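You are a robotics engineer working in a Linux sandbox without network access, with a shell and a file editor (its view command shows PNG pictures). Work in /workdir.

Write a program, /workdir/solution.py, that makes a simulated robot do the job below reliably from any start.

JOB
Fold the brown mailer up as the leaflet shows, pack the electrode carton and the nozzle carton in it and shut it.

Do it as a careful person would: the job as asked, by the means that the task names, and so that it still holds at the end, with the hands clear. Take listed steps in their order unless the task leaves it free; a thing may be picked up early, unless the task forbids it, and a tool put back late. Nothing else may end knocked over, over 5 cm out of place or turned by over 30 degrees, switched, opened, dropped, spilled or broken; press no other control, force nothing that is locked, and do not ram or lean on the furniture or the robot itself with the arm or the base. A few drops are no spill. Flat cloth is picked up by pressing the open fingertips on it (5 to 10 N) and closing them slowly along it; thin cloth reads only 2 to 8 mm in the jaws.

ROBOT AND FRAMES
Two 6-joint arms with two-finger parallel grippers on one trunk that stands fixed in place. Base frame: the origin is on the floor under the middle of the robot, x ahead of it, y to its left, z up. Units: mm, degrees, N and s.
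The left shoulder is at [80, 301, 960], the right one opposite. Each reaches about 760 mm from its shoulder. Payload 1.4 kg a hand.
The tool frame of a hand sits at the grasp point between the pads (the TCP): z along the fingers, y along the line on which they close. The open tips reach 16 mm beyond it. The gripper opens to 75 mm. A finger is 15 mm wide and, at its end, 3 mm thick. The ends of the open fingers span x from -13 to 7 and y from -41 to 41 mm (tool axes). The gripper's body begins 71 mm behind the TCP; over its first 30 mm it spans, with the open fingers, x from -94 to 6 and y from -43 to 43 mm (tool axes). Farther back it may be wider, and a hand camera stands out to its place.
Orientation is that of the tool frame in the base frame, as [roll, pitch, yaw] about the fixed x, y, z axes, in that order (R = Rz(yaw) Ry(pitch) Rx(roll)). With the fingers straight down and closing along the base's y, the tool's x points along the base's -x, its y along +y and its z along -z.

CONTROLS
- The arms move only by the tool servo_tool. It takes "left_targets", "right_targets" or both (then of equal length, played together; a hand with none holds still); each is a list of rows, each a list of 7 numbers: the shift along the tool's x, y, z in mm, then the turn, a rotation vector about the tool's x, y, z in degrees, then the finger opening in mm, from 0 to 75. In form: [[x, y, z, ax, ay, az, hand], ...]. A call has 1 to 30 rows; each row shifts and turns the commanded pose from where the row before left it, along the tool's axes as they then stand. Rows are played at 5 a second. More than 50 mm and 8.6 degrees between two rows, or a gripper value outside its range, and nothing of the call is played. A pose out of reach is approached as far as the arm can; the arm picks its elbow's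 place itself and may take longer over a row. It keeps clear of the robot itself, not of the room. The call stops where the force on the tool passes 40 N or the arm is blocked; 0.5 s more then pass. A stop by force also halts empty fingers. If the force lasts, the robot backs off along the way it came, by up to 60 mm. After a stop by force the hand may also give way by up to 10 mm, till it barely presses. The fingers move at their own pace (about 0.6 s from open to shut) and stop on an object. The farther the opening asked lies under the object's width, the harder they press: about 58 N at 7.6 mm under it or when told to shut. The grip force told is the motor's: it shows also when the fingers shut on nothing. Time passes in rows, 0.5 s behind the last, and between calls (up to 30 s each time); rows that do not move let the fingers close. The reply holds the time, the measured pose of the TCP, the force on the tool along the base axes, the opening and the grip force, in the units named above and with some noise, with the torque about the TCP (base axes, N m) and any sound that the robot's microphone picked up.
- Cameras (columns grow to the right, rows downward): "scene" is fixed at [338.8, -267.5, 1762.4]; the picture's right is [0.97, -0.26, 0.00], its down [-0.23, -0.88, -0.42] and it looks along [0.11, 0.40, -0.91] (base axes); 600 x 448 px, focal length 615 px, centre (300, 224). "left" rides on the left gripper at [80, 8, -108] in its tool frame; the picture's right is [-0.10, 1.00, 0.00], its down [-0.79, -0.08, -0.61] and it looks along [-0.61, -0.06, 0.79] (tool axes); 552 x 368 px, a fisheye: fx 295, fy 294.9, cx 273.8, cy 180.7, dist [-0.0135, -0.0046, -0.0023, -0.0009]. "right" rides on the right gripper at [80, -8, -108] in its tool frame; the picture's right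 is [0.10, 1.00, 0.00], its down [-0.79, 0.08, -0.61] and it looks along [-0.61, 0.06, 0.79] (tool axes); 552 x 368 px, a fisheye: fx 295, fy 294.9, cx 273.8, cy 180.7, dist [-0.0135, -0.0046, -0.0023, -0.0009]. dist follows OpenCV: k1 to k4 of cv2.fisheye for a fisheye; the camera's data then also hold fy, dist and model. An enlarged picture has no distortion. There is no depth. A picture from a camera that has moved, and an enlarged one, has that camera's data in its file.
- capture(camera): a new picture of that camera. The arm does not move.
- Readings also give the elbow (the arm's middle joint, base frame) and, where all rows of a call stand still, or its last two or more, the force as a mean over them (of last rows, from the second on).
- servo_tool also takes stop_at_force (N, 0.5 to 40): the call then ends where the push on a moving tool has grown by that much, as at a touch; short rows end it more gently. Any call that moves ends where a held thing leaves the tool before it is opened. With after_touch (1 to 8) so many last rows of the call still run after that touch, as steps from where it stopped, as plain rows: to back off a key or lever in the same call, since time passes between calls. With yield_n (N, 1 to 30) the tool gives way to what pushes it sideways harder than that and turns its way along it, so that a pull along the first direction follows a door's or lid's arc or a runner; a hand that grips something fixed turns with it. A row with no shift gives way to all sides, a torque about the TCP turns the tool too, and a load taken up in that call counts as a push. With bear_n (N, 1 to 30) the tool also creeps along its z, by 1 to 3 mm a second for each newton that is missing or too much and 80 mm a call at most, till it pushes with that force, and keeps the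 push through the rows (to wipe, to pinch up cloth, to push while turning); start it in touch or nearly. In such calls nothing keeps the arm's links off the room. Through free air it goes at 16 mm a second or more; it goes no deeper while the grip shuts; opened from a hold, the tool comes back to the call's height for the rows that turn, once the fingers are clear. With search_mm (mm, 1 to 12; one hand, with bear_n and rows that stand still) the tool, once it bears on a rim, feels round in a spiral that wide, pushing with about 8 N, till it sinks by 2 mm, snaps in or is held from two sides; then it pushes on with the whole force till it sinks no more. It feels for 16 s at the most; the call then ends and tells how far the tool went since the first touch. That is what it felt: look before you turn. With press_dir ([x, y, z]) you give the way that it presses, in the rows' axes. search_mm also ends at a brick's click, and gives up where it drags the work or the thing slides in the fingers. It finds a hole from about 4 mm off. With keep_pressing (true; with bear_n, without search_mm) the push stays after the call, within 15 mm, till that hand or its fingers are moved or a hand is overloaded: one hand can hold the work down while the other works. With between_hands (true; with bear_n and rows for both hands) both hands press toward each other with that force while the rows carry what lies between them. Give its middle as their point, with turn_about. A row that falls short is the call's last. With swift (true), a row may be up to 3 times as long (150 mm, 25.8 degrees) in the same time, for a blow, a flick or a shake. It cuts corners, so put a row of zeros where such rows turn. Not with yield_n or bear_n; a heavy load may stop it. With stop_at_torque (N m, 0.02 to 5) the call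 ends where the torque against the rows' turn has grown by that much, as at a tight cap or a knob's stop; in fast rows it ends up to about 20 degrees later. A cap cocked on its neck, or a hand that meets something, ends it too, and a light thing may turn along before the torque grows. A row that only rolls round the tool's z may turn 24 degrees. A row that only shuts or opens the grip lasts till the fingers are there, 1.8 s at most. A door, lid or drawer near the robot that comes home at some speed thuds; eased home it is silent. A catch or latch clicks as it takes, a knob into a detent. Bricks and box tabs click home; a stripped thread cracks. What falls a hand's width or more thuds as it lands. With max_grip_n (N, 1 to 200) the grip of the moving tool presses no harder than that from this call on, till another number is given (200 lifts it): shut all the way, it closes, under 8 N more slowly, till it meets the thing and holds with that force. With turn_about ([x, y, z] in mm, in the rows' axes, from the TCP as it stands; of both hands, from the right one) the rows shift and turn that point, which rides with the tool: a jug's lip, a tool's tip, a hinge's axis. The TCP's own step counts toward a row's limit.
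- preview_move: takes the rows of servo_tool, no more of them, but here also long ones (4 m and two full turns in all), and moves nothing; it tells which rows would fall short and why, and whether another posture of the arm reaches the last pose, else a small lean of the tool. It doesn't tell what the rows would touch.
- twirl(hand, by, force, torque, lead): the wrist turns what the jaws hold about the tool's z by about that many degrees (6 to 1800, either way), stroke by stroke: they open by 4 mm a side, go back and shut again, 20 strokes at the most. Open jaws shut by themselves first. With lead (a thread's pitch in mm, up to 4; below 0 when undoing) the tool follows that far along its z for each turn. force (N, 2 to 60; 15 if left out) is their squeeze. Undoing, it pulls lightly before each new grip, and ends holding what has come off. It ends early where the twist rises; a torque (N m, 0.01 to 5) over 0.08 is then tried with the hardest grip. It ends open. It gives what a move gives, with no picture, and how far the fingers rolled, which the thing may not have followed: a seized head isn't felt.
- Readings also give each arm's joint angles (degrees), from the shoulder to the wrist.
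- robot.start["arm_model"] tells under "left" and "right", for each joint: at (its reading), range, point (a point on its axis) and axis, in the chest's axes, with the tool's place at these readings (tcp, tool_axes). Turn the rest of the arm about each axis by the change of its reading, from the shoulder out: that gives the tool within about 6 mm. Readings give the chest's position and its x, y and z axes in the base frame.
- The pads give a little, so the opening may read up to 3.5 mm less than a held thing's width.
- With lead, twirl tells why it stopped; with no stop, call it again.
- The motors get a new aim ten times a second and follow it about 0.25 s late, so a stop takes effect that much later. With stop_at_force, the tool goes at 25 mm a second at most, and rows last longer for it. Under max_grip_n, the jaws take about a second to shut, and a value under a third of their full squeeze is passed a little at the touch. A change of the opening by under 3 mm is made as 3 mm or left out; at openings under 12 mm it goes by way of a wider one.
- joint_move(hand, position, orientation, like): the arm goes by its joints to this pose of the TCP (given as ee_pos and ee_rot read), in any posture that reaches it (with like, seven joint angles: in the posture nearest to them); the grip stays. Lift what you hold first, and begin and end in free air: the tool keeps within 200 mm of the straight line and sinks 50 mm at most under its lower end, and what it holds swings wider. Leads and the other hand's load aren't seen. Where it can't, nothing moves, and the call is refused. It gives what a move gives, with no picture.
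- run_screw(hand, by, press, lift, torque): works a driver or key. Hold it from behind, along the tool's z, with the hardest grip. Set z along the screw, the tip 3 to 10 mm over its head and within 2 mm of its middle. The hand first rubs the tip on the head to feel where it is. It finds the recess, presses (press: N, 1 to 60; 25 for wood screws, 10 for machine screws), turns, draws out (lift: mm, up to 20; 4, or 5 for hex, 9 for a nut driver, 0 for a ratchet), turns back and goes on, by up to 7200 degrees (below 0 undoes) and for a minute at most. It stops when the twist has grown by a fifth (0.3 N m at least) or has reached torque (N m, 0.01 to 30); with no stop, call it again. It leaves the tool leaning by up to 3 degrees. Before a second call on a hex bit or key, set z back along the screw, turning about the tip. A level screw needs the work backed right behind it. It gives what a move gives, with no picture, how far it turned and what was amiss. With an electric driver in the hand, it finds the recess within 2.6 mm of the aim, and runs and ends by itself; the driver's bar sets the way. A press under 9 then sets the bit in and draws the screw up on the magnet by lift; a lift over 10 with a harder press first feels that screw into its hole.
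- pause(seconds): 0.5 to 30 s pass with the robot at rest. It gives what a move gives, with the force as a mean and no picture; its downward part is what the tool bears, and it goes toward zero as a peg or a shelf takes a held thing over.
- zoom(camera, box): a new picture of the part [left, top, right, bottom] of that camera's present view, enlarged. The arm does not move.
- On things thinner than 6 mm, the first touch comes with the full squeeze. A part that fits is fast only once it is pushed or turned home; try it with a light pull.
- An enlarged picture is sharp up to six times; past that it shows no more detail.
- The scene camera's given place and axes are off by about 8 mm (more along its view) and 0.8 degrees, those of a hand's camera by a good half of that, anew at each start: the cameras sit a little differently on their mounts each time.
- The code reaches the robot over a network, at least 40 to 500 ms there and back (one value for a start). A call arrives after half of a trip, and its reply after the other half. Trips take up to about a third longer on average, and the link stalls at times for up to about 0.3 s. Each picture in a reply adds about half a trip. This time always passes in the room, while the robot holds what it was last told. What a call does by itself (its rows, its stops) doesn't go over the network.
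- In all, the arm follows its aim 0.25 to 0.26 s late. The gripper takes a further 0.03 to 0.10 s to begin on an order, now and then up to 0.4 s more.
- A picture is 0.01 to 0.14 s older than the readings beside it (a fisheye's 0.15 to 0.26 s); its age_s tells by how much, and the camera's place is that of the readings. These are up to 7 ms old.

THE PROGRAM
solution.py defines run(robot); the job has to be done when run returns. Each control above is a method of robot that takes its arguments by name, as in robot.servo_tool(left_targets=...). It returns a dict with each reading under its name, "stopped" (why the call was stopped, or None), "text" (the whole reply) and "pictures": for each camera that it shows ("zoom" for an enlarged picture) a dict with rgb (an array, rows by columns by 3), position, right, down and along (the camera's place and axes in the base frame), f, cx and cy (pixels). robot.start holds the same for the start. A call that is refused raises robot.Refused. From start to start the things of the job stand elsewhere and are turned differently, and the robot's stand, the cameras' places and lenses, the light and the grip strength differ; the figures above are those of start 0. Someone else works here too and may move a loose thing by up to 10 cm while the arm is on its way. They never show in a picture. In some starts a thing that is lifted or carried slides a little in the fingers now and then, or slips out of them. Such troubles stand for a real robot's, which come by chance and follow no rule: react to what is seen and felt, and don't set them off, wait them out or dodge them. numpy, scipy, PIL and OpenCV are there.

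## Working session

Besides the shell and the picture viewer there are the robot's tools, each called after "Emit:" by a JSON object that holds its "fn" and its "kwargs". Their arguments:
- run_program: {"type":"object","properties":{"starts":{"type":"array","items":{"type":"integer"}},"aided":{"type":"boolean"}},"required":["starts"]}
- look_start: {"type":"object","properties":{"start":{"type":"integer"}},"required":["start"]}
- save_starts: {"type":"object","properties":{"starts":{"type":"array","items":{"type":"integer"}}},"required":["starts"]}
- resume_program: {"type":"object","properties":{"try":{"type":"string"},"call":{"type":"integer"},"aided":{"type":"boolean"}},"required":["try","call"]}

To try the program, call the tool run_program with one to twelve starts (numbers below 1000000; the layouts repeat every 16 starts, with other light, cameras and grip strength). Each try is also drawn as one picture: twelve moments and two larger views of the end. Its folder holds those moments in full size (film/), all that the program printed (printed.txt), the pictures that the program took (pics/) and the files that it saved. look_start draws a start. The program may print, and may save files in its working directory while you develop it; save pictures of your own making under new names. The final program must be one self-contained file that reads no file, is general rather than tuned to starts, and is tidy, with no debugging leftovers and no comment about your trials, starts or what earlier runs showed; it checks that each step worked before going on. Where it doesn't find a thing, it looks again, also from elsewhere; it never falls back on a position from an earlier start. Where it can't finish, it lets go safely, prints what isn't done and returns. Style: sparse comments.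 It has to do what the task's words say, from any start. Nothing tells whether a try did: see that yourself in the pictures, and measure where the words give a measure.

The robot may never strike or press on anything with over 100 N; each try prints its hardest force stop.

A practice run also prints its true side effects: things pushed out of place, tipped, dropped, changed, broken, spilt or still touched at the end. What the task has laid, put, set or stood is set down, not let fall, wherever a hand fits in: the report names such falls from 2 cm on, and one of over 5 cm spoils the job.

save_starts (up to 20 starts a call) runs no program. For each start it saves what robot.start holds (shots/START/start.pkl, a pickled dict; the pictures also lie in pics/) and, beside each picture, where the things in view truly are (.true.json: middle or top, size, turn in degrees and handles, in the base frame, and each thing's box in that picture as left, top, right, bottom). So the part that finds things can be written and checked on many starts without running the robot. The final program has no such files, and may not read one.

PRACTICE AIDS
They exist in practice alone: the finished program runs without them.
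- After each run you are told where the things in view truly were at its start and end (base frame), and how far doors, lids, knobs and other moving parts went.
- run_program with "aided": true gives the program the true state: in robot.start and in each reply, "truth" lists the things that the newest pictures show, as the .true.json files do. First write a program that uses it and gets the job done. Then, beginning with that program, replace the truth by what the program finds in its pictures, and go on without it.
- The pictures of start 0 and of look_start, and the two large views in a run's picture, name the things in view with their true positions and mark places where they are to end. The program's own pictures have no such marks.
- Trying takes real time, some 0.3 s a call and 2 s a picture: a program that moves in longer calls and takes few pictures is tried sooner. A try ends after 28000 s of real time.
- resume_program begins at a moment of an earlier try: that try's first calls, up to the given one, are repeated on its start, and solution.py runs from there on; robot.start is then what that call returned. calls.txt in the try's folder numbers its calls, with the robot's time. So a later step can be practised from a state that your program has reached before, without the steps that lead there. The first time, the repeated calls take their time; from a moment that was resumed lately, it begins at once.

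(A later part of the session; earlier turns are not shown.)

```bash
cd /workdir; cat src/fold.py
```

```text
from bench import *

LOCKED = {'outer': 90, 'top': 82, 'inner': 98, 'front ear': 90, 'back ear': 90}


def spring(length, angle):
    """The moment (N mm) of a crease of this length that is bent this far for the first time."""
    return 1.5 * length * np.radians(0.46 * angle + 3)


class Folder(Bench):
    """The steps of the leaflet."""

    def lift_edge(self, hand, hinge, out, camera, length, top, follow, push, grip=30, tilt=0):
        """One pad comes down on the table, bears on a flat flap's edge and takes it up by friction."""
        rig = self.rig
        pad = (0.5, np.sign(slanted(out, 0, camera)[:, 1] @ out) * grip / 2, TIP)

        def at(angle, gap, push, press):
            along = cos(angle) * out + sin(angle) * UP
            return self.way(slanted(out, 16 - follow * angle, camera, tilt), np.r_[hinge, 0.5] + (length + gap) * along,
                            grip, pad, -push * along - press * UP)

        self.approach(hand, at(0, 7, 0, 0))
        rig.move(hand, [at(0, 7, 0, -8), at(0, 7, 0, 6)], step=10, hold=1); self.show('down', hand, pad)
        press = 6 + np.clip(8 - rig.force(hand)[2], -5, 6)
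        rig.move(hand, [at(0, 7, 0, press), at(0, 0, 13, press)], step=7, hold=1); self.show('edge', hand, pad)
        rise = [at(a, 0, np.interp(a, (0, 8), (12, push)), 0) for a in np.linspace(0, top, 19)[1:]]
        rig.move(hand, [at(0, 0, 12, press - 5)] + rise, step=20, hold=3); self.show('up', hand, pad)
        rig.move(hand, [at(0.8 * top, 0, 6, 0), at(0.5 * top, 0, 2, 0), at(0.45 * top, 12, 0, 0)], step=12); self.show('off', hand, pad)

    def raise_edge(self, hand, names, point, *args):
        """Lifts a flap's edge till it stays high enough for fingertips to pass under. names: its panels, inner first."""
        for attempt in range(5):
            self.lift_edge(hand, *args)
            self.folds[names[0]] = max(self.folds.get(names[0], 0), 4)
            self.look({name: 12 if len(names) == 1 else 6 for name in names}, hands=(hand,), moved=2.5)
            height = apply(panel_frames(np.eye(4), self.folds)[names[-1]], (*point, 0))[2]
            print('edge at', round(height, 1))
            if height >= 10:
                return
        raise Trouble(f'the {names[-1]} flap does not come up')

    def push_wall(self, hand, name, out, lead):
        """Shut fingertips lift a wall from behind, crease it nearly flat and let it come back upright."""
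        rig = self.rig

        def at(angle, gap=0.0, load=1.0):
            axes = slanted(out, np.interp(angle, (25, 40, 90, 140, 170), lead), -X)
            return self.behind(name, {name: angle}, (18, out[1] * 98.5), axes, gap, load * spring(170, angle) / 47)

        rig.move(hand, [at(a) for a in range(34, 171, 8)], step=9, hold=2); self.show('top', hand); self.show('top', OTHER[hand])
        rig.robot.pause(seconds=6)
        rig.move(hand, [at(a, load=max(0, a - 100) / 70) for a in range(170, 89, -10)] + [at(88, 8, 0)], step=12); self.show('off', hand)
        self.folds.update({name: 95, f'left {name} ear': -41, f'right {name} ear': -41})
        self.let_go(hand, 25 * out + 15 * UP)

    def back_wall(self):
        rig, (left, right) = self.rig, HANDS
        self.hold_down(right, (18, -22), slanted(-Y, 50, -X))
        self.raise_edge(left, ('back', 'lid', 'tuck'), (18, 262), (18, 51.5), Y, -X, 210.7, 35, 0.8, 8)

        def under(y, z, lean):
            return self.way(slanted(Y, lean, -X), (18, 51.5 + y, z), 0)

        self.approach(left, under(224, 3, 52), back=(0, 5, 12))
        rig.move(left, [under(224, 3, 52), under(194, 4, 52)], step=12); self.show('in', left)
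        rig.move(left, [under(186, 35, 62), under(170, 75, 72), under(143, 110, 74)], step=12); self.show('lift', left)
        rig.move(left, [under(128, 88, 74), under(88, 52, 73)], step=12, hold=1); self.show('half', left)
        rig.move(left, [under(102 * cos(a), 102 * sin(a), 70) for a in range(40, 91, 10)], step=12, hold=3); self.show('arc', left)
        rig.move(left, [under(102 * cos(a), 102 * sin(a), 70) for a in range(80, 39, -10)] + [under(50, 20, 70)], step=16); self.show('deep', left)

        self.push_wall(left, 'back', Y, (70, 70, 55, 40, 25))
        self.let_go(right, (0, -20, 50))
        self.folds.update(lid=-2, tuck=0)
        self.park(left)
        self.look({'back': 8, 'left back ear': 10, 'right back ear': 10}, hands=(right,))

    def front_wall(self):
        rig, (left, right) = self.rig, HANDS
        axes, upright = slanted(-Y, 54, -X), slanted(-Y, 1, -X, 16)
        self.approach(right, self.way(slanted(-Y, 16, -X), (25, -175, 30), 0))
        self.approach(left, self.way(upright, (18, -25, 5), 0))
        self.hold_down(left, (18, 20), upright, -5 * Y)
        self.folds['back'] = 85
        self.raise_edge(right, ('front',), (25, -111), (25, -51.5), -Y, -X, 59.5, 48, 0, 12)
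        self.approach(right, self.way(axes, (18, -122, 3), 0), back=(0, -5, 12))
        rig.move(right, [self.way(axes, (18, -122, 3), 0), self.way(axes, (18, -96, 4), 0)], step=9, hold=1); self.show('in', right)
        self.push_wall(right, 'front', -Y, (56, 58, 56, 58, 61))
        self.let_go(left, (0, -15, 70))
        self.park(right)
        self.look({'front': 8, 'left front ear': 10, 'right front ear': 10}, hands=(left,))

    def carry(self, hand, poses):
        """Takes the mailer by its front wall through these poses."""
        rig, angle = self.rig, self.folds['front']
        wall = panel_frames(np.eye(4), self.folds)['front']

        def ease(axes, point):
            held = inv(self.pose) @ self.way(axes, point, 0).pose
            return min(rig.ease({hand: Way(frame(None, 30 * UP) @ pose @ held, 0)}) for pose in [self.pose] + poses)

        axes, point = max(((slanted(-Y, 84 - angle, -X, tilt), apply(wall, (x, -87, CARD / 2)))
                           for tilt in (0, 10, 20) for x in (-25, -45, -62)), key=lambda option: ease(*option))
        print('carry', point, ease(axes, point))
        self.approach(hand, self.way(axes, point, 34), back=-38 * axes[:, 2])
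        rig.move(hand, [self.way(axes, point, 34)], hold=1)
        rig.move(hand, [self.way(axes, point, 0)], hold=2, max_grip_n=30); self.show('pinch', hand)
        held = inv(self.pose) @ rig.pose(hand)
        rig.move(hand, [Way(frame(None, 3 * UP) @ pose @ held, 0) for pose in [self.pose] + poses], step=15, turn=5); self.show('carried', hand)
        rig.move(hand, [Way(poses[-1] @ held, 0)], hold=1)
        rig.settle({hand: Way(poses[-1] @ held, 0)}, (1, 1, 0))
        self.pose = planar(*(rig.pose(hand) @ inv(held))[:2, 3], yaw_of(rig.pose(hand) @ inv(held)))
        rig.move(hand, [Way(self.pose @ held, 30)], hold=2, max_grip_n=200); self.show('set', hand)
        self.let_go(hand, -45 * axes[:, 2])

    def hold_floor(self, s):
        """The hand opposite to the end s bears on the floor."""
        self.hold_down(END[-s], (-40 * s, -5), stance(205, 28, 195, s))

    def ear(self, s, wall):
        rig, hand, name = self.rig, END[s], f'{END[s]} {wall} ear'
        first, last, y = {'back': ((-15, 52, -120), (-40, 52, -135), 1), 'front': ((0, 35, -130), (20, 35, -145), -1)}[wall]

        def at(angle, gap=0.0, load=1.0, height=None):
            axes = stance(*(first + np.subtract(last, first) * angle / 135), s)
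            height = height or np.interp(angle, (-20, 30, 85, 148), (20, 32, 34, 11))
            return self.behind(name, {name: angle, wall: np.interp(angle, (0, 90), (self.folds[wall], 90))},
                               (120 * s, (51.5 + height) * y), axes, gap, load * spring(54, max(0, angle)) / 35)

        begin = int(self.folds.get(name, 0))
        gap = 12 - 0.2 * min(0, begin)
        self.approach(hand, at(begin, gap, 0), back=(30 * s, 0, 12))
        rig.move(hand, [at(begin, gap, 0)] + [at(a) for a in range(begin, 147, 12)] + [at(148)], step=10, hold=15); self.show('top', hand)
        rig.move(hand, [at(a, 0, max(0, a - 85) / 60, 10) for a in range(145, 80, -15)] + [at(78, 8, 0, 12)], step=12); self.show('off', hand)
        self.folds[name] = 86
        self.let_go(hand, (25 * s, 0, 15))

    def side(self, s):
        """One fingertip lifts the side flap and curls it over the ears while the other keeps its outer wall up."""
        hand = END[s]
        self.raise_edge(hand, (f'{hand} outer', f'{hand} top', f'{hand} inner'), (212 * s, -20), (88.3 * s, -20), s * X, -Y, 123.4, 34, 0, 10, 66, 12)
        return self.roll(s)

    def roll(self, s):
        rig, hand, out = self.rig, END[s], s * X
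        outer, top, inner = (f'{hand} {name}' for name in ('outer', 'top', 'inner'))
        first = np.sign(slanted(out, 0, -Y)[:, 1] @ -out)

        def at(rise, curl, far, lean, tilt, spread, push):
            panel = panel_frames(np.eye(4), {outer: rise, top: curl / 2, inner: curl / 2})[inner]
            tip = apply(panel, (s * (154 + far), -8, -1))
            grip = spread * max(0, 90 - s * tip[0]) / cos(lean)
            force = -push * out - 2 * sin(min(curl, 90)) * UP
            return self.way(slanted(out, lean, -Y, tilt), tip, grip, (0.5, first * (grip / 2 + 2 * (curl < 60)), TIP - 1), force)

        axes = slanted(out, 54, -Y, 5)
        self.approach(hand, self.way(axes, (222 * s, -8, 3), 0), back=(5 * s, 0, 12))
        rig.move(hand, [self.way(axes, (222 * s, -8, 3), 0), self.way(axes, (195 * s, -8, 4), 0)], step=9); self.show('in', hand)
        keys = np.array([(3, 22, 38, 54, 5, 0, 0), (15, 25, 32, 58, 10, 0, 0), (40, 26, 32, 58, 20, 0, 0.5), (68, 28, 32, 45, 26, 0, 1),
                (88, 50, 32, 22, 28, 0, 1.5), (90, 60, 33, 20, 28, 1.6, 1.5), (90, 90, 36, 20, 28, 1.35, 1), (90, 110, 38, 18, 28, 1, 2),
                (90, 135, 42, 8, 26, 1, 2)])
        rig.move(hand, [at(*(a + (b - a) * f)) for a, b in zip(keys, keys[1:]) for f in np.linspace(0, 1, 6)[1:]], step=15); self.show('rolled', hand)
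        return self.lock(s)

    def lock(self, s):
        """Pinches the double wall shut at its foot and drags the inner wall down till its tab clicks."""
        rig, hand = self.rig, END[s]

        def at(x, z, grip, press=0.0):
            return self.way(slanted(s * X, 0, -Y, 24), (x * s, -5, z), grip, force=-press * UP)

        def pinch(squeeze):
            any(rig.move(hand, [at(83, 10, 0, -3)], step=4, hold=8, max_grip_n=squeeze) for _ in range(2)); self.show('pinch', hand)
            return rig.width(hand) < 11.5

        def drag_down():
            for press in (18, 24):
                if not rig.clicks:
                    rig.move(hand, [at(85, 10, 0, press)], step=3, hold=3); self.show('press', hand)

        rig.clicks = 0
        rig.move(hand, [at(72, 12, 40), at(77, 10, 28)], step=6, hold=1); self.show('deep', hand)
        if pinch(14):
            drag_down()
        if not rig.clicks and (pinch(22) or pinch(34)):
            drag_down()
            if not rig.clicks:
                rig.move(hand, [at(84, 10, 0), at(84, 10, 16)], hold=2, max_grip_n=200); self.show('reopen', hand)
                if pinch(12):
                    drag_down()
        self.folds.update({f'{hand} {name}': angle for name, angle in LOCKED.items()}, front=89, back=89)
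        rig.move(hand, [at(85, 8, 0, 2)], step=5, hold=1)
        rig.move(hand, [at(85, 8, 26)], hold=2, max_grip_n=200); self.show('open', hand)
        self.let_go(hand, (0, -28, 66)); self.show('away', hand)
        return rig.clicks > 0

    def press_ridge(self, s):
        """The fingertips, set across the double wall's top, press its tab home."""
        hand, axes = END[s], slanted(-Y, 12, s * X)

        def at(z, press=0.0):
            return self.way(axes, (82.5 * s, -8, z), 0, force=-press * UP)

        self.approach(hand, at(68), back=(0, 0, 12))
        self.rig.clicks = 0
        self.rig.move(hand, [at(68)], hold=1)
        extra = self.rig.settle({hand: at(68)}, within=1.5)[hand]; self.show('over', hand)
        for press in (8, 14):
            if not self.rig.clicks:
                self.rig.move(hand, [at(61, press).shifted(extra)], step=4, hold=4); self.show('ridge', hand)
        self.let_go(hand); self.show('off', hand)
        return self.rig.clicks > 0

    def pack(self, name, y, height, lean, clear=0.0):
        """Sets a carton down lengthwise on the mailer's floor."""
        rig, (_, (_, width), hand) = self.rig, CARTONS[name]
        goal = self.pose @ frame(rot(X, lean), (0, y, CARD + clear + width / 2 * abs(sin(lean))))
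        held = frame(slanted(X, 0, -SIDE[hand] * X, 10), (0, 0, height)) @ frame(None, -np.array(TIPS))
        start, _ = self.pick(name, [held])
        del self.cartons[name]

        def over(pose, z, grip, press=0.0):
            return Way(frame(None, z * UP) @ pose @ held, grip, -press * UP)

        turned = frame(goal[:3, :3], start[:3, 3])
        rig.move(hand, [over(start, 30, 0), over(turned, 80, 0), over(self.pose @ frame(rot(X, lean), (0, y / 3, 0)), 80, 0)], step=30, turn=8, hold=1); self.show('over', hand)
        near = over(goal, 20, 0)
        rig.move(hand, [near], hold=1)
        extra = rig.settle({hand: near}, within=1.5)[hand]; self.show('in', hand)
        goal = frame(None, extra) @ goal
        rig.move(hand, [over(goal, 0, 0, 0 if clear else 2)], step=8, hold=1); self.show('put', hand)
        rig.move(hand, [over(goal, 0, width + 5)], hold=2, max_grip_n=200); self.show('open', hand)
        rig.move(hand, [Way(goal @ held @ frame(None, (0, 0, -z)), grip) for z, grip in ((22, width + 5), (30, 0))], step=8, hold=2); self.show('up', hand)

    def nudge(self, hand):
        """The fingers spread between the back wall and the carton, which so moves toward the front."""
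        axes = slanted(-Y, 20, -SIDE[hand] * X, 10)
        spread = [(36 - g / 4.5, 10 + g / 8, g) for g in (*range(12, 37, 4), 39)]
        path = [(26, 38, 0), (36, 11, 0), (36, 10, 0), *spread, spread[-1], spread[-1]]
        self.rig.move(hand, [self.way(axes, (0, y, z), grip) for y, z, grip in path], step=8); self.show('nudged', hand)
        self.rig.move(hand, [self.way(axes, (0, y, z), 20) for y, z in ((27, 15), (27, 16), (27, 17), (0, 85))], step=14)

    def on_tuck(self, s, lid, tuck, grip=0.0, force=None):
        """The hand at the end s pinches the tuck flap from its free edge."""
        panel = panel_frames(np.eye(4), {**self.folds, 'lid': lid, 'tuck': tuck})['tuck']
        axes = panel[:3, :3] @ aim(-cos(33) * Y - sin(33) * s * X, s * X)
        return self.way(axes, apply(panel, (32 * s, 226, CARD / 2)), grip, force=force)

    def wing(self, s):
        rig, hand, holder, name = self.rig, END[s], END[-s], f'{END[s]} wing'
        lid = self.folds.get('lid', 0)
        upright = max(0, 90 - self.folds['back'] - lid)
        self.approach(holder, self.on_tuck(-s, lid, upright, 36), back=(-25 * s, 0, 45))
        rig.move(holder, [self.on_tuck(-s, lid, upright, 36)], hold=1)
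        rig.move(holder, [self.on_tuck(-s, lid, upright, 0)], hold=3, max_grip_n=200); self.show('pinch', holder)
        rig.move(holder, [self.on_tuck(-s, 12, 0, 0, -9 * UP)], step=6, hold=1); self.show('hold', holder)
        self.folds['lid'] = 12

        def at(angle, gap=0.0, load=1.0):
            axes = stance(*np.add((2, 58, -70), np.multiply((-32, 10, -40), angle / 150)), s)
            return self.behind(name, {name: angle}, (110 * s, 170), axes, gap, load * spring(91, max(60, angle)) / 33)

        def both(ways):
            return {hand: ways, holder: [self.on_tuck(-s, 12, 0, 0, -9 * UP - way.force @ self.pose[:3, :3] * 0.7) for way in ways]}

        self.approach(hand, at(0, 12, 0), back=(30 * s, 5, 10))
        rig.together(both([at(0, 12, 0)] + [at(a) for a in range(0, 61, 12)]), step=10); self.show('60', hand)
        rig.together(both([at(a) for a in range(72, 145, 12)] + [at(148)]), step=10, hold=6); self.show('top', hand); self.show('top', holder)
        rig.together(both([at(a, 0, max(0, a - 85) / 60) for a in range(145, 80, -15)] + [at(75, 10, 0)]), step=12); self.show('off', hand)
        self.folds[name] = 88
        self.let_go(hand, (25 * s, 0, 10))

    def drop_tuck(self, s, lid, tuck):
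        hand = END[s]
        self.rig.move(hand, [self.on_tuck(s, lid, tuck)], step=5)
        self.rig.move(hand, [self.on_tuck(s, lid, tuck, 34)], hold=2); self.show('open', hand)
        self.folds.update(lid=lid, tuck=tuck)
        self.let_go(hand, -55 * (inv(self.pose) @ self.rig.pose(hand))[:3, 2])

    def bend_tuck(self, s):
        """One hand holds the front wall while the other, which has the tuck flap, turns it over."""
        rig, hand, holder = self.rig, END[s], END[-s]
        axes = slanted(-Y, 0, -s * X, 48)

        def wall(grip, force=0 * UP):
            return self.way(axes, (-41 * s, -52, 44), grip, force=force)

        rig.move(hand, [self.on_tuck(s, 0, 0, 0, -4 * UP)], step=6)
        self.folds['lid'] = 0
        self.approach(holder, wall(28), back=(-22 * s, 0, 26))
        rig.move(holder, [wall(28)], hold=1)
        rig.move(holder, [wall(0)], hold=3, max_grip_n=200)
        rig.move(holder, [wall(0, -8 * UP - 1.5 * Y)], step=5); self.show('wall', holder)
        for lid, tuck in ((-8, 30), (-16, 60), (-23, 85), (-27, 102)):
            rig.move(hand, [self.on_tuck(s, lid, tuck, 0, 2.5 * Y - 3 * UP)], step=10, turn=4, hold=1); self.show('bend', hand)
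        rig.move(hand, [self.on_tuck(s, -12, 75), self.on_tuck(s, -4, 60)], step=10, turn=4); self.show('back', hand)
        rig.move(holder, [wall(0), wall(28)], hold=2)
        self.let_go(holder, (-35 * s, -5, 32))
        self.park(holder)
        self.drop_tuck(s, 8, 54)

    def close(self, s):
        """One hand backs the mailer. The other, astride the tuck flap's crease, curls the flap and leads it inside."""
        rig, hand, backer = self.rig, END[s], END[-s]
        lid, rest = self.folds['lid'], self.folds['tuck']

        def pad(side, lean, point, grip, force):
            axes = slanted(-Y, lean, s * X, 32)
            return self.way(axes, point, grip, (0.5, side * np.sign(axes[1, 1]) * grip / 2, TIP - 1), force)

        def at(lid, tuck, gap=0.0):
            panels = panel_frames(np.eye(4), {'back': 90, 'lid': lid, 'tuck': tuck})
            flap = panels['tuck']
            front = apply(flap, (0, 241, -gap))
            across = apply(panels['lid'], (0, 178, np.interp(lid, (48, 55), (-3, 0)))) - front
            lean = max(np.degrees(np.arcsin(unit(across)[2])), np.interp(lid, (0, 48), (8, -5)))
            load = np.clip((tuck - rest) / (102 - rest), 0, 1) * spring(146, max(tuck, 102)) / 31
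            drag = np.interp(lid, (48, 62), (1, 3)) - load * (0.31 + cos(tuck))
            return pad(-1, lean, front, np.linalg.norm(across), (load * flap[:3, 2] + drag * flap[:3, 1]) * (not gap))

        def down(lid, lean, grip, press):
            panel = panel_frames(np.eye(4), {'back': 90, 'lid': lid})['lid']
            return pad(1, lean, apply(panel, (0, 178, -3)), grip, -press * UP)

        def backing(way, gap=0.0):
            push = max(0, way.force @ self.pose[:3, 1])
            return self.behind('back', {'back': 90}, (0, 94), stance(168, 60, 275, s), gap, push)

        def both(ways, gap=0.0):
            return {hand: ways, backer: [backing(way, gap) for way in ways]}

        first = at(lid, rest, 8)
        self.approach(backer, backing(first, 12), back=(-15 * s, 3, 10))
        self.approach(hand, first, back=(0, 0, 15))
        extra = rig.follow(both([first], 3), step=8)
        extra = rig.follow(both([at(a, rest + 4) for a in np.linspace(lid, 48, 9)]), extra, step=8); self.show('half', hand); self.show('half', backer)
        for tuck in (72, 88, 102, 112):
            extra = rig.follow(both([at(48, tuck - 7), at(48, tuck)]), extra, step=5); self.show('curl', hand)
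        for lid, tuck in ((55, 112), (61, 111), (66, 109), (67, 108)):
            extra = rig.follow(both([at(lid, tuck)]), extra, step=5); self.show('enter', hand); print(extra)
        extra = rig.follow(both([down(68, 24, 52, 3), down(70, 18, 66, 4), down(74, 18, 75, 4)]), extra, step=4); self.show('free', hand)
        extra = rig.follow(both([down(82, 16, 75, 6)], 2), extra, step=4); self.show('down', hand)
        extra = rig.follow(both([down(90, 16, 75, 9)], 4), extra, step=4); self.show('down', hand)
        extra = rig.follow(both([down(90, 16, 75, 14)], 12), extra, step=4); self.show('down', hand)
        self.folds.update(lid=90, tuck=90)
        self.let_go(backer, (-30 * s, 10, 25)); self.show('off', hand)
        self.let_go(hand, (0, -10, 55)); self.show('off', hand)

    def press_lid(self, s):
        rig, hand = self.rig, END[s]

        def top(lid, gap=0.0, press=0.0):
            return self.behind('lid', {'back': 90, 'lid': lid}, (0, 195), slanted(-Y, 5, s * X, 15), gap, press)

        rig.move(hand, [top(62, 25), top(62, 15), top(62, 5)] + [top(a, 0, 3) for a in range(66, 91, 6)], step=6, hold=1); self.show('shut', hand)
        rig.move(hand, [top(90, 0, 10)], step=3, hold=3); self.show('press', hand)
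        self.let_go(hand, (0, 0, 50)); self.show('off', hand)

    def walls(self):
        self.back_wall()
        self.front_wall()
        low = self.fixtures[(self.fixtures[:, 2] == TABLE) & (abs(self.fixtures[:, 1]) < 170), 0]
        x = getattr(self, 'X0', 0) or np.clip(low.min(initial=900) - 170, 385, 395)
        self.carry('left', [planar((self.pose[0, 3] + x) / 2, -20, -45), planar(x, 0, -90)])
        self.look(peering=('left',), moved=8)

    def ears(self):
        for s in (1, -1):
            self.hold_floor(s)
            self.ear(s, 'back')
            self.look({f'{END[s]} back ear': 12, f'{END[s]} front ear': 10, 'front': 6}, hands=(END[s],), moved=3)
            self.ear(s, 'front')
            loose = {f'{end} {wall} ear': 10 for end in HANDS for wall in ('front', 'back')}
            if s == 1:
                self.let_go('left', (-30, 0, 70))
                self.park('left')
            self.look({**loose, 'front': 6, 'back': 6}, hands=(END[s],), moved=3)

    def sides(self):
        for s in (-1, 1):
            if s == 1:
                self.hold_floor(s)
            clicked = self.side(s)
            self.park(END[s])
            self.let_go(END[-s], (-30 * s, 0, 70))
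            self.park(END[-s])
            self.look({f'{END[s]} {name}': 8 for name in ('outer', 'top', 'inner')}, peering=(END[-s],))
            if not clicked:
                self.park(END[-s])
                print('CLICK', self.press_ridge(s))
                self.park(END[s])

    def fill(self):
        self.park()
        self.pack('electrode', 3, 6, 11)
        self.nudge('left')
        self.look(peering=('left',))
        self.park()
        self.pack('nozzle', 26, 8, 16, 8)
        self.let_go('right', (0, -25, 60))
        self.look(peering=('right',))

    def shut(self):
        self.park()
        self.wing(1)
        self.drop_tuck(-1, 5, 0)
        self.park()
        self.look({'right wing': 12, 'lid': 8, 'tuck': 8}, peering=('right',))
        self.park()
        self.wing(-1)
        self.park('left')
        self.bend_tuck(1)
        self.park()
        self.look({'left wing': 12, 'lid': 10, 'tuck': 12}, peering=('right',))
        self.park()
        self.close(1)
        self.park()
        self.look({'lid': 12}, peering=('right',))
        self.park()
```

```bash
cd /workdir; cat src/rig.py
```

```text
from shapes import *

STIFFNESS = np.array([240, 240, 240, 22, 20, 15.0])
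SWEEP = np.array([7, 7, 6, 4, 3.5, 1.8])
OTHER = {'left': 'right', 'right': 'left'}
FINGERS_DOWN = np.diag([-1, 1, -1.0])
PARK = {hand: frame(rot(UP, 25 * s) @ FINGERS_DOWN, (215, 510 * s, 950)) for hand, s in SIDE.items()}


class Trouble(Exception):
    pass


class Way:
    """A pose of the tool, its opening, and the force that it is to exert at a point."""

    def __init__(self, pose, grip, force=None, at=None):
        self.pose, self.grip, self.force = pose, float(np.clip(grip, 0, 75)), force
        self.at = pose[:3, 3] if at is None else at

    def shifted(self, by):
        return Way(frame(None, by) @ self.pose, self.grip, self.force, self.at + by)


def sag(hand, q):
    """How far the joints give, unseen by their motors, under the hand's weight."""
    torque = -9.81 * jacobian(hand, q, apply(fk(hand, q), (-35, 0, -105)))[2]
    return torque * (0, 0.1, 0.1, 0.2, 0.2, 0) + np.tanh(10 * torque) * (0, 0, 0, 0.08, 0.08, 0)


def base_error(errors):
    return frame(None, (400, 0, TABLE)) @ twist(errors[6:12]) @ frame(None, (-400, 0, -TABLE))


class Arm:
    """Maps between an arm's readings and where it truly is. errors: of its joints, its base, its camera's mount and lens."""

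    def __init__(self, hand, start):
        self.hand, self.errors = hand, np.zeros(21)
        self.command, self.grip = read_pose(start, hand), float(start[hand + '_grip_width'])

    def sagged(self, reading):
        q = ik(self.hand, reading)[0]
        return q + sag(self.hand, q)

    def true(self, reading):
        return base_error(self.errors) @ fk(self.hand, self.sagged(reading) + self.errors[:6])

    def joints_for(self, way):
        q = ik(self.hand, inv(base_error(self.errors)) @ way.pose)[0]
        if way.force is not None:
            q = q + np.degrees(jacobian(self.hand, q, way.at)[:3].T @ way.force / STIFFNESS)
        return q - self.errors[:6] - sag(self.hand, q - self.errors[:6])

    def margin(self, way):
        return min(ik(self.hand, way.pose)[1] + 2, joint_margin(self.joints_for(way)))

    def in_reach(self, way):
        """The way, turned a little about its point if the joints' limits call for that."""
        for k in range(8):
            if self.margin(way) > 1:
                if k: log('TURNED', self.hand, 1.5 * k)
                return way
            way = max((Way(about(way.at, axis, 1.5) @ way.pose, way.grip, way.force, way.at) for axis in BALL), key=self.margin)
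        raise Trouble(f'the {self.hand} hand cannot reach {way.at.round()}')


class Rig:
    def __init__(self, robot):
        self.robot, self.last = robot, robot.start
        self.arms = {hand: Arm(hand, robot.start) for hand in HANDS}
        self.things = np.zeros((0, 3))
        self.clicks = 0
        self.random = np.random.default_rng(0)

    def pose(self, hand):
        return self.arms[hand].true(read_pose(self.last, hand))

    def width(self, hand):
        return self.last[hand + '_grip_width']

    def squeeze(self, hand):
        return self.last[hand + '_grasp_force']

    def force(self, hand):
        return np.array(self.last.get(hand + '_mean force', self.last[hand + '_ft_force']), float)

    def resync(self, hand):
        """The command is the measured pose plus the joints' deflection under the measured load."""
        reading = read_pose(self.last, hand)
        q = ik(hand, reading)[0]
        load = np.r_[self.last[hand + '_ft_force'], self.last[hand + '_wrist_torque']] * bool(self.last['stopped'])
        self.arms[hand].command = fk(hand, q - np.degrees(jacobian(hand, q, reading[:3, 3]).T @ load / STIFFNESS))

    def play(self, tracks, **options):
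        """tracks: for each hand one (commanded pose, opening) a row. Tells whether all were played."""
        for first in range(0, len(next(iter(tracks.values()))), 30):
            rows = {}
            for hand, track in tracks.items():
                arm, rows[hand + '_targets'] = self.arms[hand], []
                for pose, grip in track[first:first + 30]:
                    rows[hand + '_targets'].append([*untwist(inv(arm.command) @ pose).round(4).tolist(), grip])
                    arm.command, arm.grip = pose, grip
            self.last = self.robot.servo_tool(**rows, **options)
            self.clicks += 'click' in str(self.last.get('heard'))
            if self.last['stopped'] or 'out of reach' in self.last['text']:
                log('INTERRUPTED', self.last['stopped'], [(k, v) for k, v in self.last.items() if 'reach' in k])
                for hand in HANDS:
                    if self.last['stopped'] or f'{hand} hand out of reach' in self.last['text']:
                        self.resync(hand)
                return False
        return True

    def together(self, ways, step=12.0, turn=6.0, hold=0, **options):
        """Straight moves through the ways given for one hand or, in step, for both."""
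        tracks = {hand: [(self.arms[hand].command, 0)] for hand in ways}
        for stage in zip(*ways.values()):
            goals = {}
            for hand, way in zip(ways, stage):
                arm = self.arms[hand]
                goals[hand] = (tracks[hand][-1][0], fk(hand, arm.joints_for(arm.in_reach(way))), way.grip)
            moves = np.array([untwist(inv(a) @ b) for a, b, _ in goals.values()]).reshape(-1, 2, 3)
            n = int((np.linalg.norm(moves, axis=2) / (step, turn)).max()) + 1
            for hand, (a, b, grip) in goals.items():
                tracks[hand] += [(between(a, b, (i + 1) / n), grip) for i in range(n)]
        return self.play({hand: track[1:] + track[-1:] * hold for hand, track in tracks.items()}, **options)

    def move(self, hand, ways, **options):
        return self.together({hand: ways}, **options)

    def miss(self, hand, way):
        return way.at - apply(self.pose(hand) @ inv(way.pose), way.at)

    def follow(self, ways, extra=None, **options):
        """Moves through ways that are shifted by extra, and returns the shift that would have done better."""
        extra = extra or {hand: np.zeros(3) for hand in ways}
        self.together({hand: [way.shifted(extra[hand]) for way in track] for hand, track in ways.items()}, hold=1, **options)
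        return {hand: np.clip(extra[hand] + 0.7 * self.miss(hand, track[-1]), -12, 12) for hand, track in ways.items()}

    def settle(self, ways, axes=(1, 1, 1), within=2.0, tries=3):
        """Makes up for the joints' friction until the hands' working points are where these ways put them."""
        extra = {hand: np.zeros(3) for hand in ways}
        for _ in range(tries):
            errors = {hand: self.miss(hand, way) * axes for hand, way in ways.items()}
            if max(map(np.linalg.norm, errors.values())) < within:
                break
            for hand in ways:
                extra[hand] += np.clip(0.8 * errors[hand], -10, 10)
            self.together({hand: [way.shifted(extra[hand])] for hand, way in ways.items()}, hold=1)
        return extra

    def ease(self, ways):
        """How far a pose of both hands is from the joints' limits, the shelf and the other arm."""
        q = {hand: ik(hand, way.pose)[0] for hand, way in ways.items()}
        apart = arm_gap('left', q['left'], 75, arm_points('right', q['right'], 75)) if len(q) > 1 else np.inf
        return min(apart, *(min(self.arms[hand].margin(way) * 2, arm_gap(hand, q[hand], 75, SHELF)) for hand, way in ways.items()))

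    def obstacles(self, hand):
        other = OTHER[hand]
        q = ik(other, self.pose(other))[0]
        return np.concatenate([self.things, SHELF, arm_points(other, q, self.width(other))])

    def clearance(self, hand, q, grip, points):
        return min(arm_gap(hand, q, grip, points), height_over_table(hand, q, grip))

    def route(self, hand, start, goal, grip, room=16.0):
        """Joint angles to pass on a free way, or None. Near its ends the way may be as tight as they are."""
        points = self.obstacles(hand)
        probes = hand_corners(hand, grip)[::5]
        ends = [(apply(fk(hand, q), probes), self.clearance(hand, q, grip, points) - 2) for q in (start, goal)]

        def clear(q):
            at = apply(fk(hand, q), probes)
            need = min(room, *(gap + 0.12 * np.linalg.norm(at - end, axis=1).max() for end, gap in ends))
            return self.clearance(hand, q, grip, points) >= need

        def free(a, b):
            n = int(abs(b - a) @ SWEEP / 20) + 2
            return all(clear(a + (b - a) * f) for f in sorted(np.arange(1, n + 1) / n, key=lambda f: (f * 2.618) % 1))

        def nearest(tree, q):
            return min(tree, key=lambda path: abs(path[-1] - q) @ SWEEP)

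        trees = [[[start]], [[goal]]]
        path = [start, goal] if free(start, goal) else None
        for attempt in range(0 if path else 700):
            grown, other = trees[attempt % 2], trees[1 - attempt % 2]
            branch = grown[-self.random.integers(1, min(len(grown), 12) + 1)] if attempt % 3 else grown[0]
            pose = fk(hand, branch[-1])
            shift = self.random.normal(25 * UP - 25 * pose[:3, 2], 35) * self.random.uniform(0.4, 1.8)
            aimed = between(pose, fk(hand, other[0][0]), self.random.uniform(0, 0.5) ** 2)
            q, margin = ik(hand, frame(None, shift) @ aimed @ twist(np.r_[0, 0, 0, self.random.normal(0, 7, 3)]))
            if margin > 3 and free(branch[-1], q):
                grown.append(branch + [q])
                link = nearest(other, q)
                if free(q, link[-1]):
                    path = (grown[-1] + link[::-1])[::1 - 2 * (attempt % 2)]
                    break
        if path is None:
            return None
        stations = [0]
        while stations[-1] < len(path) - 1:
            i = stations[-1]
            stations.append(next(k for k in range(len(path) - 1, i, -1) if k == i + 1 or free(path[i], path[k])))
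        return [path[i] for i in stations[1:]]

    def travel(self, hand, pose, grip=None, hold=1):
        arm = self.arms[hand]
        way = arm.in_reach(Way(pose, arm.grip if grip is None else grip))
        start, goal = ik(hand, self.pose(hand))[0], ik(hand, way.pose)[0]
        stations = self.route(hand, start, goal, max(way.grip, min(arm.grip, self.width(hand))))
        if stations is None:
            raise Trouble(f'the {hand} hand has no free way to {pose[:3, 3].round()}')
        q, track = ik(hand, arm.command)[0], []
        for station in stations:
            target = arm.joints_for(Way(fk(hand, station), 0))
            for n in range(1, 80):
                poses = [fk(hand, q + (target - q) * i / n) for i in range(n + 1)]
                steps = np.array([untwist(inv(a) @ b) for a, b in zip(poses, poses[1:])])
                if (np.linalg.norm(steps.reshape(-1, 2, 3), axis=2) < (42, 8.3)).all():
                    break
            track += [(p, way.grip) for p in poses[1:]]
            q = target
        if not self.play({hand: track + track[-1:] * hold}):
            raise Trouble(f'the {hand} hand was stopped on its way')
        reading = read_pose(self.last, hand)
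        if np.linalg.norm(reading[:3, 3] - arm.command[:3, 3]) > 12:
            log('DRIFT', hand, reading[:3, 3] - arm.command[:3, 3])
            arm.command = reading

    def park(self, hand):
        if np.linalg.norm(self.pose(hand)[:3, 3] - PARK[hand][:3, 3]) > 20:
            self.travel(hand, PARK[hand])
```

```bash
cd /workdir; cat src/bench.py
```

```text
from eyes import *
import itertools

X, Y = np.array([1.0, 0, 0]), np.array([0, 1.0, 0])
TIPS = (0.5, 0, TIP)
MIDDLE = np.array([0, 70, 0.0])
DRAG_SPOTS = np.array(mirrored([(55, -85), (108, -75), (60, 0), (118, -30), (118, 30), (185, 0), (108, 75), (55, 80),
                                (55, 135), (55, 185)]), float)
CARTONS = {'electrode': ('blue', (118, 38), 'left'), 'nozzle': ('yellow', (80, 36), 'right')}
# Where the left hand looks from: azimuth and size of its lean, azimuth of its camera, tilt, fingertips' height.
FIRST_SIGHTS = ((90, 0, 180, 0, 170), (180, 0, 180, 30, 130), (180, 20, 90, 40, 90), (90, 55, 180, 0, 80))
MORE_SIGHTS = ((90, 28, 180, 22, 130), (90, 45, 180, 10, 60), (100, 42, 225, 0, 100), (180, 0, 180, 10, 110), (180, 0, 90, 8, 150))
BOX_SIGHT = (90, 20, 150, 20, 130)


def sin(deg):
    return np.sin(np.radians(deg))


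def cos(deg):
    return np.cos(np.radians(deg))


def slanted(toward, lean, camera, tilt=0.0):
    """Tool axes: fingers down, the hand tilted toward its camera's side, then leant toward another."""
    upright = aim(-cos(tilt) * UP - sin(tilt) * unit(camera), unit(camera))
    return rot(unit(np.cross(UP, toward)), lean) @ upright


def heading(azimuth, s=1):
    return np.array([s * cos(azimuth), sin(azimuth), 0])


def stance(azimuth, lean, camera, s=1):
    """Tool axes of a hand that leans toward one azimuth with its camera toward another; s = -1 mirrors them."""
    return slanted(heading(azimuth, s), lean, heading(camera, s))


def raised(way, height, grip):
    return Way(frame(None, height * UP) @ way.pose, grip)


def carton_points(name, pose):
    half = np.divide(CARTONS[name][1], 2)
    return apply(pose, shell(-half[0], half[0], -half[1], half[1], 0, CARTON_HEIGHT, 12))


def crowding(points, others, room):
    """How many of the others lie within this room of the points, seen from above."""
    return (cKDTree(points[:, :2]).query(others[:, :2], distance_upper_bound=room)[0] < room).sum()


class Bench:
    """Keeps track of what is on the table and lays it out. Points are in the mailer's frame unless told otherwise."""

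    def __init__(self, rig):
        self.rig, self.eyes = rig, Eyes(rig)
        self.pose, self.folds, self.cartons = None, {}, {}
        self.fixtures, self.edge = np.zeros((0, 3)), None

    def way(self, axes, point, grip, offset=TIPS, force=None):
        """The point `offset` of the tool at a point, exerting a force there."""
        pose = self.pose @ frame(axes, np.asarray(point, float) - axes @ offset)
        return Way(pose, grip, None if force is None else self.pose[:3, :3] @ force, apply(self.pose, point))

    def where(self, hand, offset=TIPS):
        return apply(inv(self.pose) @ self.rig.pose(hand), offset)

    def others(self):
        return np.concatenate([self.fixtures] + [carton_points(*item) for item in self.cartons.items()])

    def refresh(self):
        self.rig.things = np.concatenate([self.others()] + ([] if self.pose is None else [mailer_points(self.pose, self.folds)]))

    def park(self, *hands):
        self.refresh()
        for hand in hands or HANDS:
            self.rig.park(hand)

    def approach(self, hand, way, back=(0, 0, 25)):
        self.refresh()
        self.rig.travel(hand, frame(None, self.pose[:3, :3] @ back) @ way.pose, way.grip)

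    def behind(self, name, folds, spot, axes, gap=0.0, push=0.0, grip=0.0):
        """The shut fingertips against a panel's outer face, at a spot in the flat blank's coordinates."""
        panel = panel_frames(np.eye(4), {**self.folds, **folds})[name]
        normal = panel[:3, 2]
        reach = (block(-4.5, 5.5, -3, 3, -1, 0) @ axes.T @ normal).max()
        return self.way(axes, apply(panel, (*spot, 0)) - (reach + gap) * normal, grip, force=push * normal)

    def hold_down(self, hand, spot, axes, brace=0 * UP, press=22, grip=0):
        point = np.array([*spot, CARD + 3 * abs(axes[2, 1])])
        if np.linalg.norm(self.where(hand) - point) > 60:
            self.approach(hand, self.way(axes, point, grip))
        self.rig.move(hand, [self.way(axes, point + 6 * UP, grip), self.way(axes, point, grip, force=brace - 0.8 * press * UP)], step=10, hold=1)
        self.show('hold', hand)
        asked = 0.8 * press
        for _ in range(3):
            missing = press - self.rig.force(hand)[2]
            if abs(missing) < 3:
                break
            asked += missing
            self.rig.move(hand, [self.way(axes, point, grip, force=brace - asked * UP)], hold=2); self.show('hold', hand)
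        return asked

    def let_go(self, hand, shift=(0, 0, 30)):
        pose, grip = self.rig.pose(hand), self.rig.arms[hand].grip
        self.rig.move(hand, [Way(frame(None, s) @ pose, grip) for s in (6 * UP, self.pose[:3, :3] @ shift)], step=20)

    def peer(self, hand, target, azimuth, lean, camera, tilt, height):
        """A view from a hand's camera, aimed as nearly at a point on the table as the arm allows, or None."""
        rig, s = self.rig, SIDE[hand]
        axes = slanted(heading(s * azimuth), lean, heading(s * camera), tilt)
        eye, ray = axes @ (80, 0, -124) + height * UP, axes @ (-sin(24), 0, cos(24))
        self.refresh()
        for dx, dy in sorted(itertools.product(range(-120, 121, 30), range(-70, 141, 35)), key=lambda d: np.hypot(*d)):
            tips = np.maximum(target, (300, -900, 0)) + (dx, dy * s, 0) + ray * eye[2] / ray[2] - eye + height * UP
            pose = frame(axes, tips - axes @ TIPS)
            if tips[0] > 190 and rig.ease({hand: Way(pose, 75)}) > 22 and arm_gap(hand, ik(hand, pose)[0], 75, rig.obstacles(hand)) > 30:
                rig.travel(hand, pose, 75, hold=3)
                return self.eyes.take(hand)

    def roam(self, hands, target):
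        """Views of a place from one hand after the other, which is parked again unless the caller has seen enough."""
        for hand in hands:
            for sight in FIRST_SIGHTS[:3]:
                view = self.peer(hand, target, *sight)
                if view:
                    yield view
            self.park(hand)

    def find_blank(self):
        self.pose = None
        self.park()
        for view in itertools.chain([self.eyes.take('scene')], self.roam(HANDS, np.array([370, 0, TABLE]))):
            pose, share, seen = find_blank(view)
            if share > max(0.35, 0.7 * seen):
                self.pose = pose
                return self.park()
        raise Trouble('the flat mailer is not to be seen')

    def blank_moved(self, before):
        """Whether the scene camera shows the blank elsewhere than in an earlier view."""
        fits = [Fit([self.eyes.renewed(view)], self.pose, {}, (20, 20, 0.1, 0.1, 0.1, 4), {}).search().refine()
                for view in (before, self.eyes.take('scene', mailer_points(self.pose, {})))]
        return np.linalg.norm(fits[0].x - fits[1].x) > 2 or fits[1].support() < fits[0].support() - 0.3

    def survey(self, sights):
        """All cameras look at the flat blank, which tells how they and the arms are off. Returns their views."""
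        eyes = self.eyes
        for _ in range(3):
            earlier, enough = list(eyes.sights), True
            self.park()
            eyes.new_blank(self.pose)
            views = [eyes.take('scene', mailer_points(self.pose, {}))]
            eyes.learn(views[0])
            for hand in HANDS:
                own = []
                for sight in sights:
                    view = self.peer(hand, apply(eyes.blank(), MIDDLE), *sight)
                    own += [view] * bool(view and eyes.learn(view))
                if len(own) > 2:
                    eyes.learn_tips(own)
                views, enough = views + own, enough and len(own) > 2
                self.park(hand)
            self.pose = eyes.blank()
            if not self.blank_moved(views[0]):
                if enough:
                    return [eyes.renewed(view) for view in views]
                sights = FIRST_SIGHTS + MORE_SIGHTS
            else:
                eyes.sights = earlier
                eyes.solve()
            self.find_blank()
        raise Trouble('the hand cameras do not show the flat mailer well enough')

    def views(self, hands, peering):
        """The scene camera's view of the mailer, those of some hands as they stand, and those of others sent to look."""
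        for hand in peering:
            self.park(hand)
        points = mailer_points(self.pose, self.folds)
        views = [self.eyes.take('scene', points)] + [self.eyes.take(hand) for hand in hands]
        for hand in peering:
            if hand != peering[0]:
                self.park(peering[0])
            views.append(self.peer(hand, apply(self.pose, (0, 15, 0)), *BOX_SIGHT))
        return [view for view in views if view]

    def look(self, loose=None, hands=(), peering=(), moved=4.0):
        """Fits the mailer's pose and folds to new pictures. loose: how many degrees these folds may be off."""
        loose = {**dict.fromkeys(self.folds, 4), **(loose or {})}
        fit = Fit(self.views(hands, peering), self.pose, self.folds, (moved, moved, 0.5, 0.3, 0.3, moved / 2), loose)
        pose, self.folds = fit.search().refine(shake=1.2).state()
        self.pose = planar(*pose[:2, 3], yaw_of(pose))
        return fit

    def spot_carton(self, name, view, near=(430, 0, TABLE), reach=540):
        colour, size, _ = CARTONS[name]
        pose, score = find_carton(view, colour, size, np.array(near, float), reach)
        pose, score = find_carton(view, colour, size, pose[:3, 3], 20)
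        if score > 0.62:
            self.cartons[name] = pose
        return score > 0.62

    def find_carton(self, name):
        hand = CARTONS[name][2]
        self.cartons.pop(name, None)
        for view in itertools.chain([self.eyes.take('scene')], *(self.roam([h], np.array([420, 300 * SIDE[h], TABLE])) for h in (hand, OTHER[hand]))):
            if self.spot_carton(name, view):
                return
        raise Trouble(f'the {name} carton is not to be seen')

    def take_stock(self):
        view = self.eyes.take('scene')
        for name in CARTONS:
            self.spot_carton(name, view)
        known = [mailer_points(self.pose, self.folds)] + [carton_points(*item) for item in self.cartons.items()]
        self.fixtures = find_obstacles(view, np.concatenate(known))

    def pick(self, name, holds):
        """Takes a carton across its width by the first of these holds (tool poses in its frame) that is within easy reach."""
        rig, hand = self.rig, CARTONS[name][2]

        def merit(option):
            ways = [raised(Way(option[0] @ option[1], 0), z, 62) for z in (0, 60)]
            q = ik(hand, ways[0].pose)[0]
            return min(24, *(rig.ease({hand: way}) for way in ways), 2 * arm_gap(hand, q, 62, self.fixtures)) - 0.01 * abs(q[5])

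        for _ in range(6):
            if name not in self.cartons:
                self.find_carton(name)
            self.refresh()
            options = [(self.cartons[name] @ planar(0, 0, turn, 0), held) for held in holds for turn in (0, 180)]
            pose, held = options[np.argmax([merit(option) - 1.5 * (k // 2) for k, option in enumerate(options)])]
            rig.travel(hand, raised(Way(pose @ held, 0), 60, 0).pose, 70, hold=2)
            if not self.spot_carton(name, self.eyes.take(hand), pose[:3, 3], 130):
                self.park(hand)
                self.find_carton(name)
                continue
            off = inv(pose) @ self.cartons[name]
            if np.linalg.norm(off[:3, 3]) > 25 or abs(wrap(yaw_of(off), 180)) > 20:
                continue
            pose = pose @ planar(*off[:2, 3], wrap(yaw_of(off), 180), 0)
            way = Way(pose @ held, 64)
            rig.move(hand, [raised(way, 25, 64), way], hold=1); self.show('at', hand)
            if rig.last['stopped'] is None and rig.pose(hand)[2, 3] < way.pose[2, 3] + 6:
                rig.move(hand, [raised(way, 0, 0)], hold=4, max_grip_n=25); self.show('grip', hand)
                if self.holds(name):
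                    return pose, held
            rig.move(hand, [raised(way, 0, 70)] * 3 + [raised(way, 60, 70)], max_grip_n=200)
        raise Trouble(f'the {name} carton cannot be gripped')

    def holds(self, name):
        _, (_, width), hand = CARTONS[name]
        return abs(self.rig.width(hand) - width) < 5

    def set_aside(self, name):
        """Puts a carton where it is out of the folding hands' way."""
        rig, hand = self.rig, CARTONS[name][2]
        holds = [frame(slanted(Y, lean, -X, tilt), (0, 0, 5 + abs(lean) / 2)) @ frame(None, -np.array(TIPS))
                 for lean, tilt in ((0, 0), (0, 14), (0, 26), (7, 14), (-7, 14), (12, 26), (-12, 26))]
        taken = np.r_[mailer_points(self.pose, self.folds), self.fixtures[self.fixtures[:, 2] == TABLE]]
        places = [planar(max(400, self.edge + 85) + dx, y * SIDE[hand], 0) for y in (388, 410, 435) for dx in (0, 60)]
        place = min(places, key=lambda pose: crowding(carton_points(name, pose), taken, 22))
        for _ in range(4):
            start, held = self.pick(name, holds)
            ends = [Way(pose @ held, 0) for pose in (start, place, place @ planar(0, 0, 180, 0))]
            end = max(ends[1:], key=lambda way: min(rig.ease({hand: Way(between(ends[0].pose, way.pose, f), 0)}) for f in (0.5, 1))
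                      - 0.1 * abs(yaw_of(inv(ends[0].pose) @ way.pose)))
            rig.move(hand, [raised(ends[0], 17, 0), raised(end, 17, 0), raised(end, 1, 0)], step=25, hold=1); self.show('put', hand)
            arrived = self.holds(name)
            rig.move(hand, [raised(end, 1, 62)], hold=2, max_grip_n=200)
            rig.move(hand, [raised(end, 65, 62)], step=25)
            if arrived:
                self.cartons[name] = place
                return self.park(hand)
            self.park(hand)
            self.find_carton(name)
        raise Trouble(f'the {name} carton keeps slipping')

    def drag_ways(self, spot, axes, poses, height=0.0, press=0.0):
        points = np.array([apply(pose, (*spot, CARD + 1 + height)) for pose in poses])
        steps = np.diff(points, axis=0, prepend=points[:1])
        drag = 0.6 * steps / (np.linalg.norm(steps, axis=1, keepdims=True) + 0.3)
        return [Way(frame(axes, p - axes @ TIPS), 0, press * (d - UP), p) for p, d in zip(points, drag)]

    def drag_holds(self, path):
        """For each hand a spot on the blank and tool axes that serve all along a path, or None."""
        rig = self.rig

        def choices(hand):
            for spot in DRAG_SPOTS:
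                track = np.array([apply(pose, (*spot, 0)) for pose in path])
                if track[:, 0].min() > self.edge + 22:
                    for tilt in (-5, 12, -18):
                        axes = slanted(SIDE[hand] * Y, 10, -X, tilt)
                        if all(rig.ease({hand: way}) > 20 and arm_gap(hand, ik(hand, way.pose)[0], 0, self.fixtures) > 10
                               for way in self.drag_ways(spot, axes, path[::4])):
                            yield spot, axes, track[:, 1]
                            break

        pairs = [(min((left[2] - right[2]).min(), 170) - 0.2 * abs(np.linalg.norm(left[0] - right[0]) - 230)
                  - 0.15 * np.linalg.norm(left[0] + right[0]), {'left': left[:2], 'right': right[:2]})
                 for left, right in itertools.product(*map(choices, HANDS))]
        score, holds = max(pairs, key=lambda pair: pair[0], default=(0, None))
        return holds if score > 90 else None

    def drag(self, path, holds):
        """Both hands bear on the flat blank, far apart, and draw it over the table."""
        rig = self.rig

        def both(poses, lift, bearing=1):
            return {hand: self.drag_ways(spot, axes, poses, lift + rest[hand], bearing * press[hand]) for hand, (spot, axes) in holds.items()}

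        travel = {hand: np.linalg.norm(apply(path[-1] - path[0], (*spot, 0))) for hand, (spot, _) in holds.items()}
        press = {hand: 3 + 9 * travel[hand] / max(travel.values()) for hand in HANDS}
        rest = dict.fromkeys(HANDS, 0)
        self.refresh()
        for hand in sorted(HANDS, key=lambda h: abs(rig.pose(h)[1, 3] - both(path[:1], 0)[OTHER[h]][0].at[1])):
            rig.travel(hand, both(path[:1], 25, 0)[hand][0].pose, 0)
        rig.together(both(path[:1], 0), step=9, hold=1); self.show('down', 'left'); self.show('down', 'right')
        rest = {hand: self.where(hand)[2] - CARD - 1 for hand in HANDS}
        holds = {hand: (self.where(hand)[:2], axes) for hand, (_, axes) in holds.items()}
        rig.together(both(path, 0), step=10, hold=1)
        rig.settle({hand: track[-1] for hand, track in both(path, 0).items()}, (1, 1, 0), within=3)
        self.pose = path[-1]; self.show('slid', 'left'); self.show('slid', 'right')
        rig.together({hand: [Way(frame(None, z * UP) @ rig.pose(hand), 0) for z in (-2, 5, 60)] for hand in HANDS}, step=14)

    def lay_out(self):
        """Brings the blank to lie with its lid to the left, where both hands reach behind its long walls."""
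        low = self.others()[self.others()[:, 2] < TABLE + 5]

        def crowded(pose):
            return crowding(mailer_points(pose, {}), low, 8)

        best = np.clip(self.edge + 130, 335, 395)
        goal = min((planar(x, -40, 0) for x in np.arange(best, 315, -8)), key=crowded)
        for _ in range(9):
            turn = -yaw_of(self.pose)
            if abs(turn) < 5 and np.linalg.norm(self.pose[:3, 3] - goal[:3, 3]) < 14:
                return
            options, start = [], apply(self.pose, MIDDLE)
            for share, reach, back in itertools.product((1, 0.6, 0.3, 0), (1, 0.5), (0, 15, 35, 60)):
                step = share * turn / np.ceil(abs(turn) / 52 + 0.01)
                middle = start + reach * (apply(goal, MIDDLE) - start) - back * X
                path = [planar(*(start + f * (middle - start))[:2], f * step - turn) @ frame(None, -MIDDLE) for f in np.linspace(0, 1, 9)]
                left = abs(turn - step) + 0.15 * np.linalg.norm(apply(goal, MIDDLE) - middle)
                options.append((left + 4 * sum(map(crowded, path[1:])), path))
            for _, path in sorted(options, key=lambda option: option[0]):
                holds = self.drag_holds(path)
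                if holds:
                    break
            else:
                break
            self.drag(path, holds)
            self.look(hands=HANDS, moved=14)
        raise Trouble('the flat mailer cannot be brought into place')

    def prepare(self):
        self.find_blank()
        self.take_stock()
        views = self.survey(FIRST_SIGHTS)
        self.edge = find_edge(views + [self.eyes.take('scene')], self.pose)
        self.take_stock()
        for name in CARTONS:
            self.set_aside(name)
        self.look(moved=10)
        self.lay_out()
        self.survey(MORE_SIGHTS)
```

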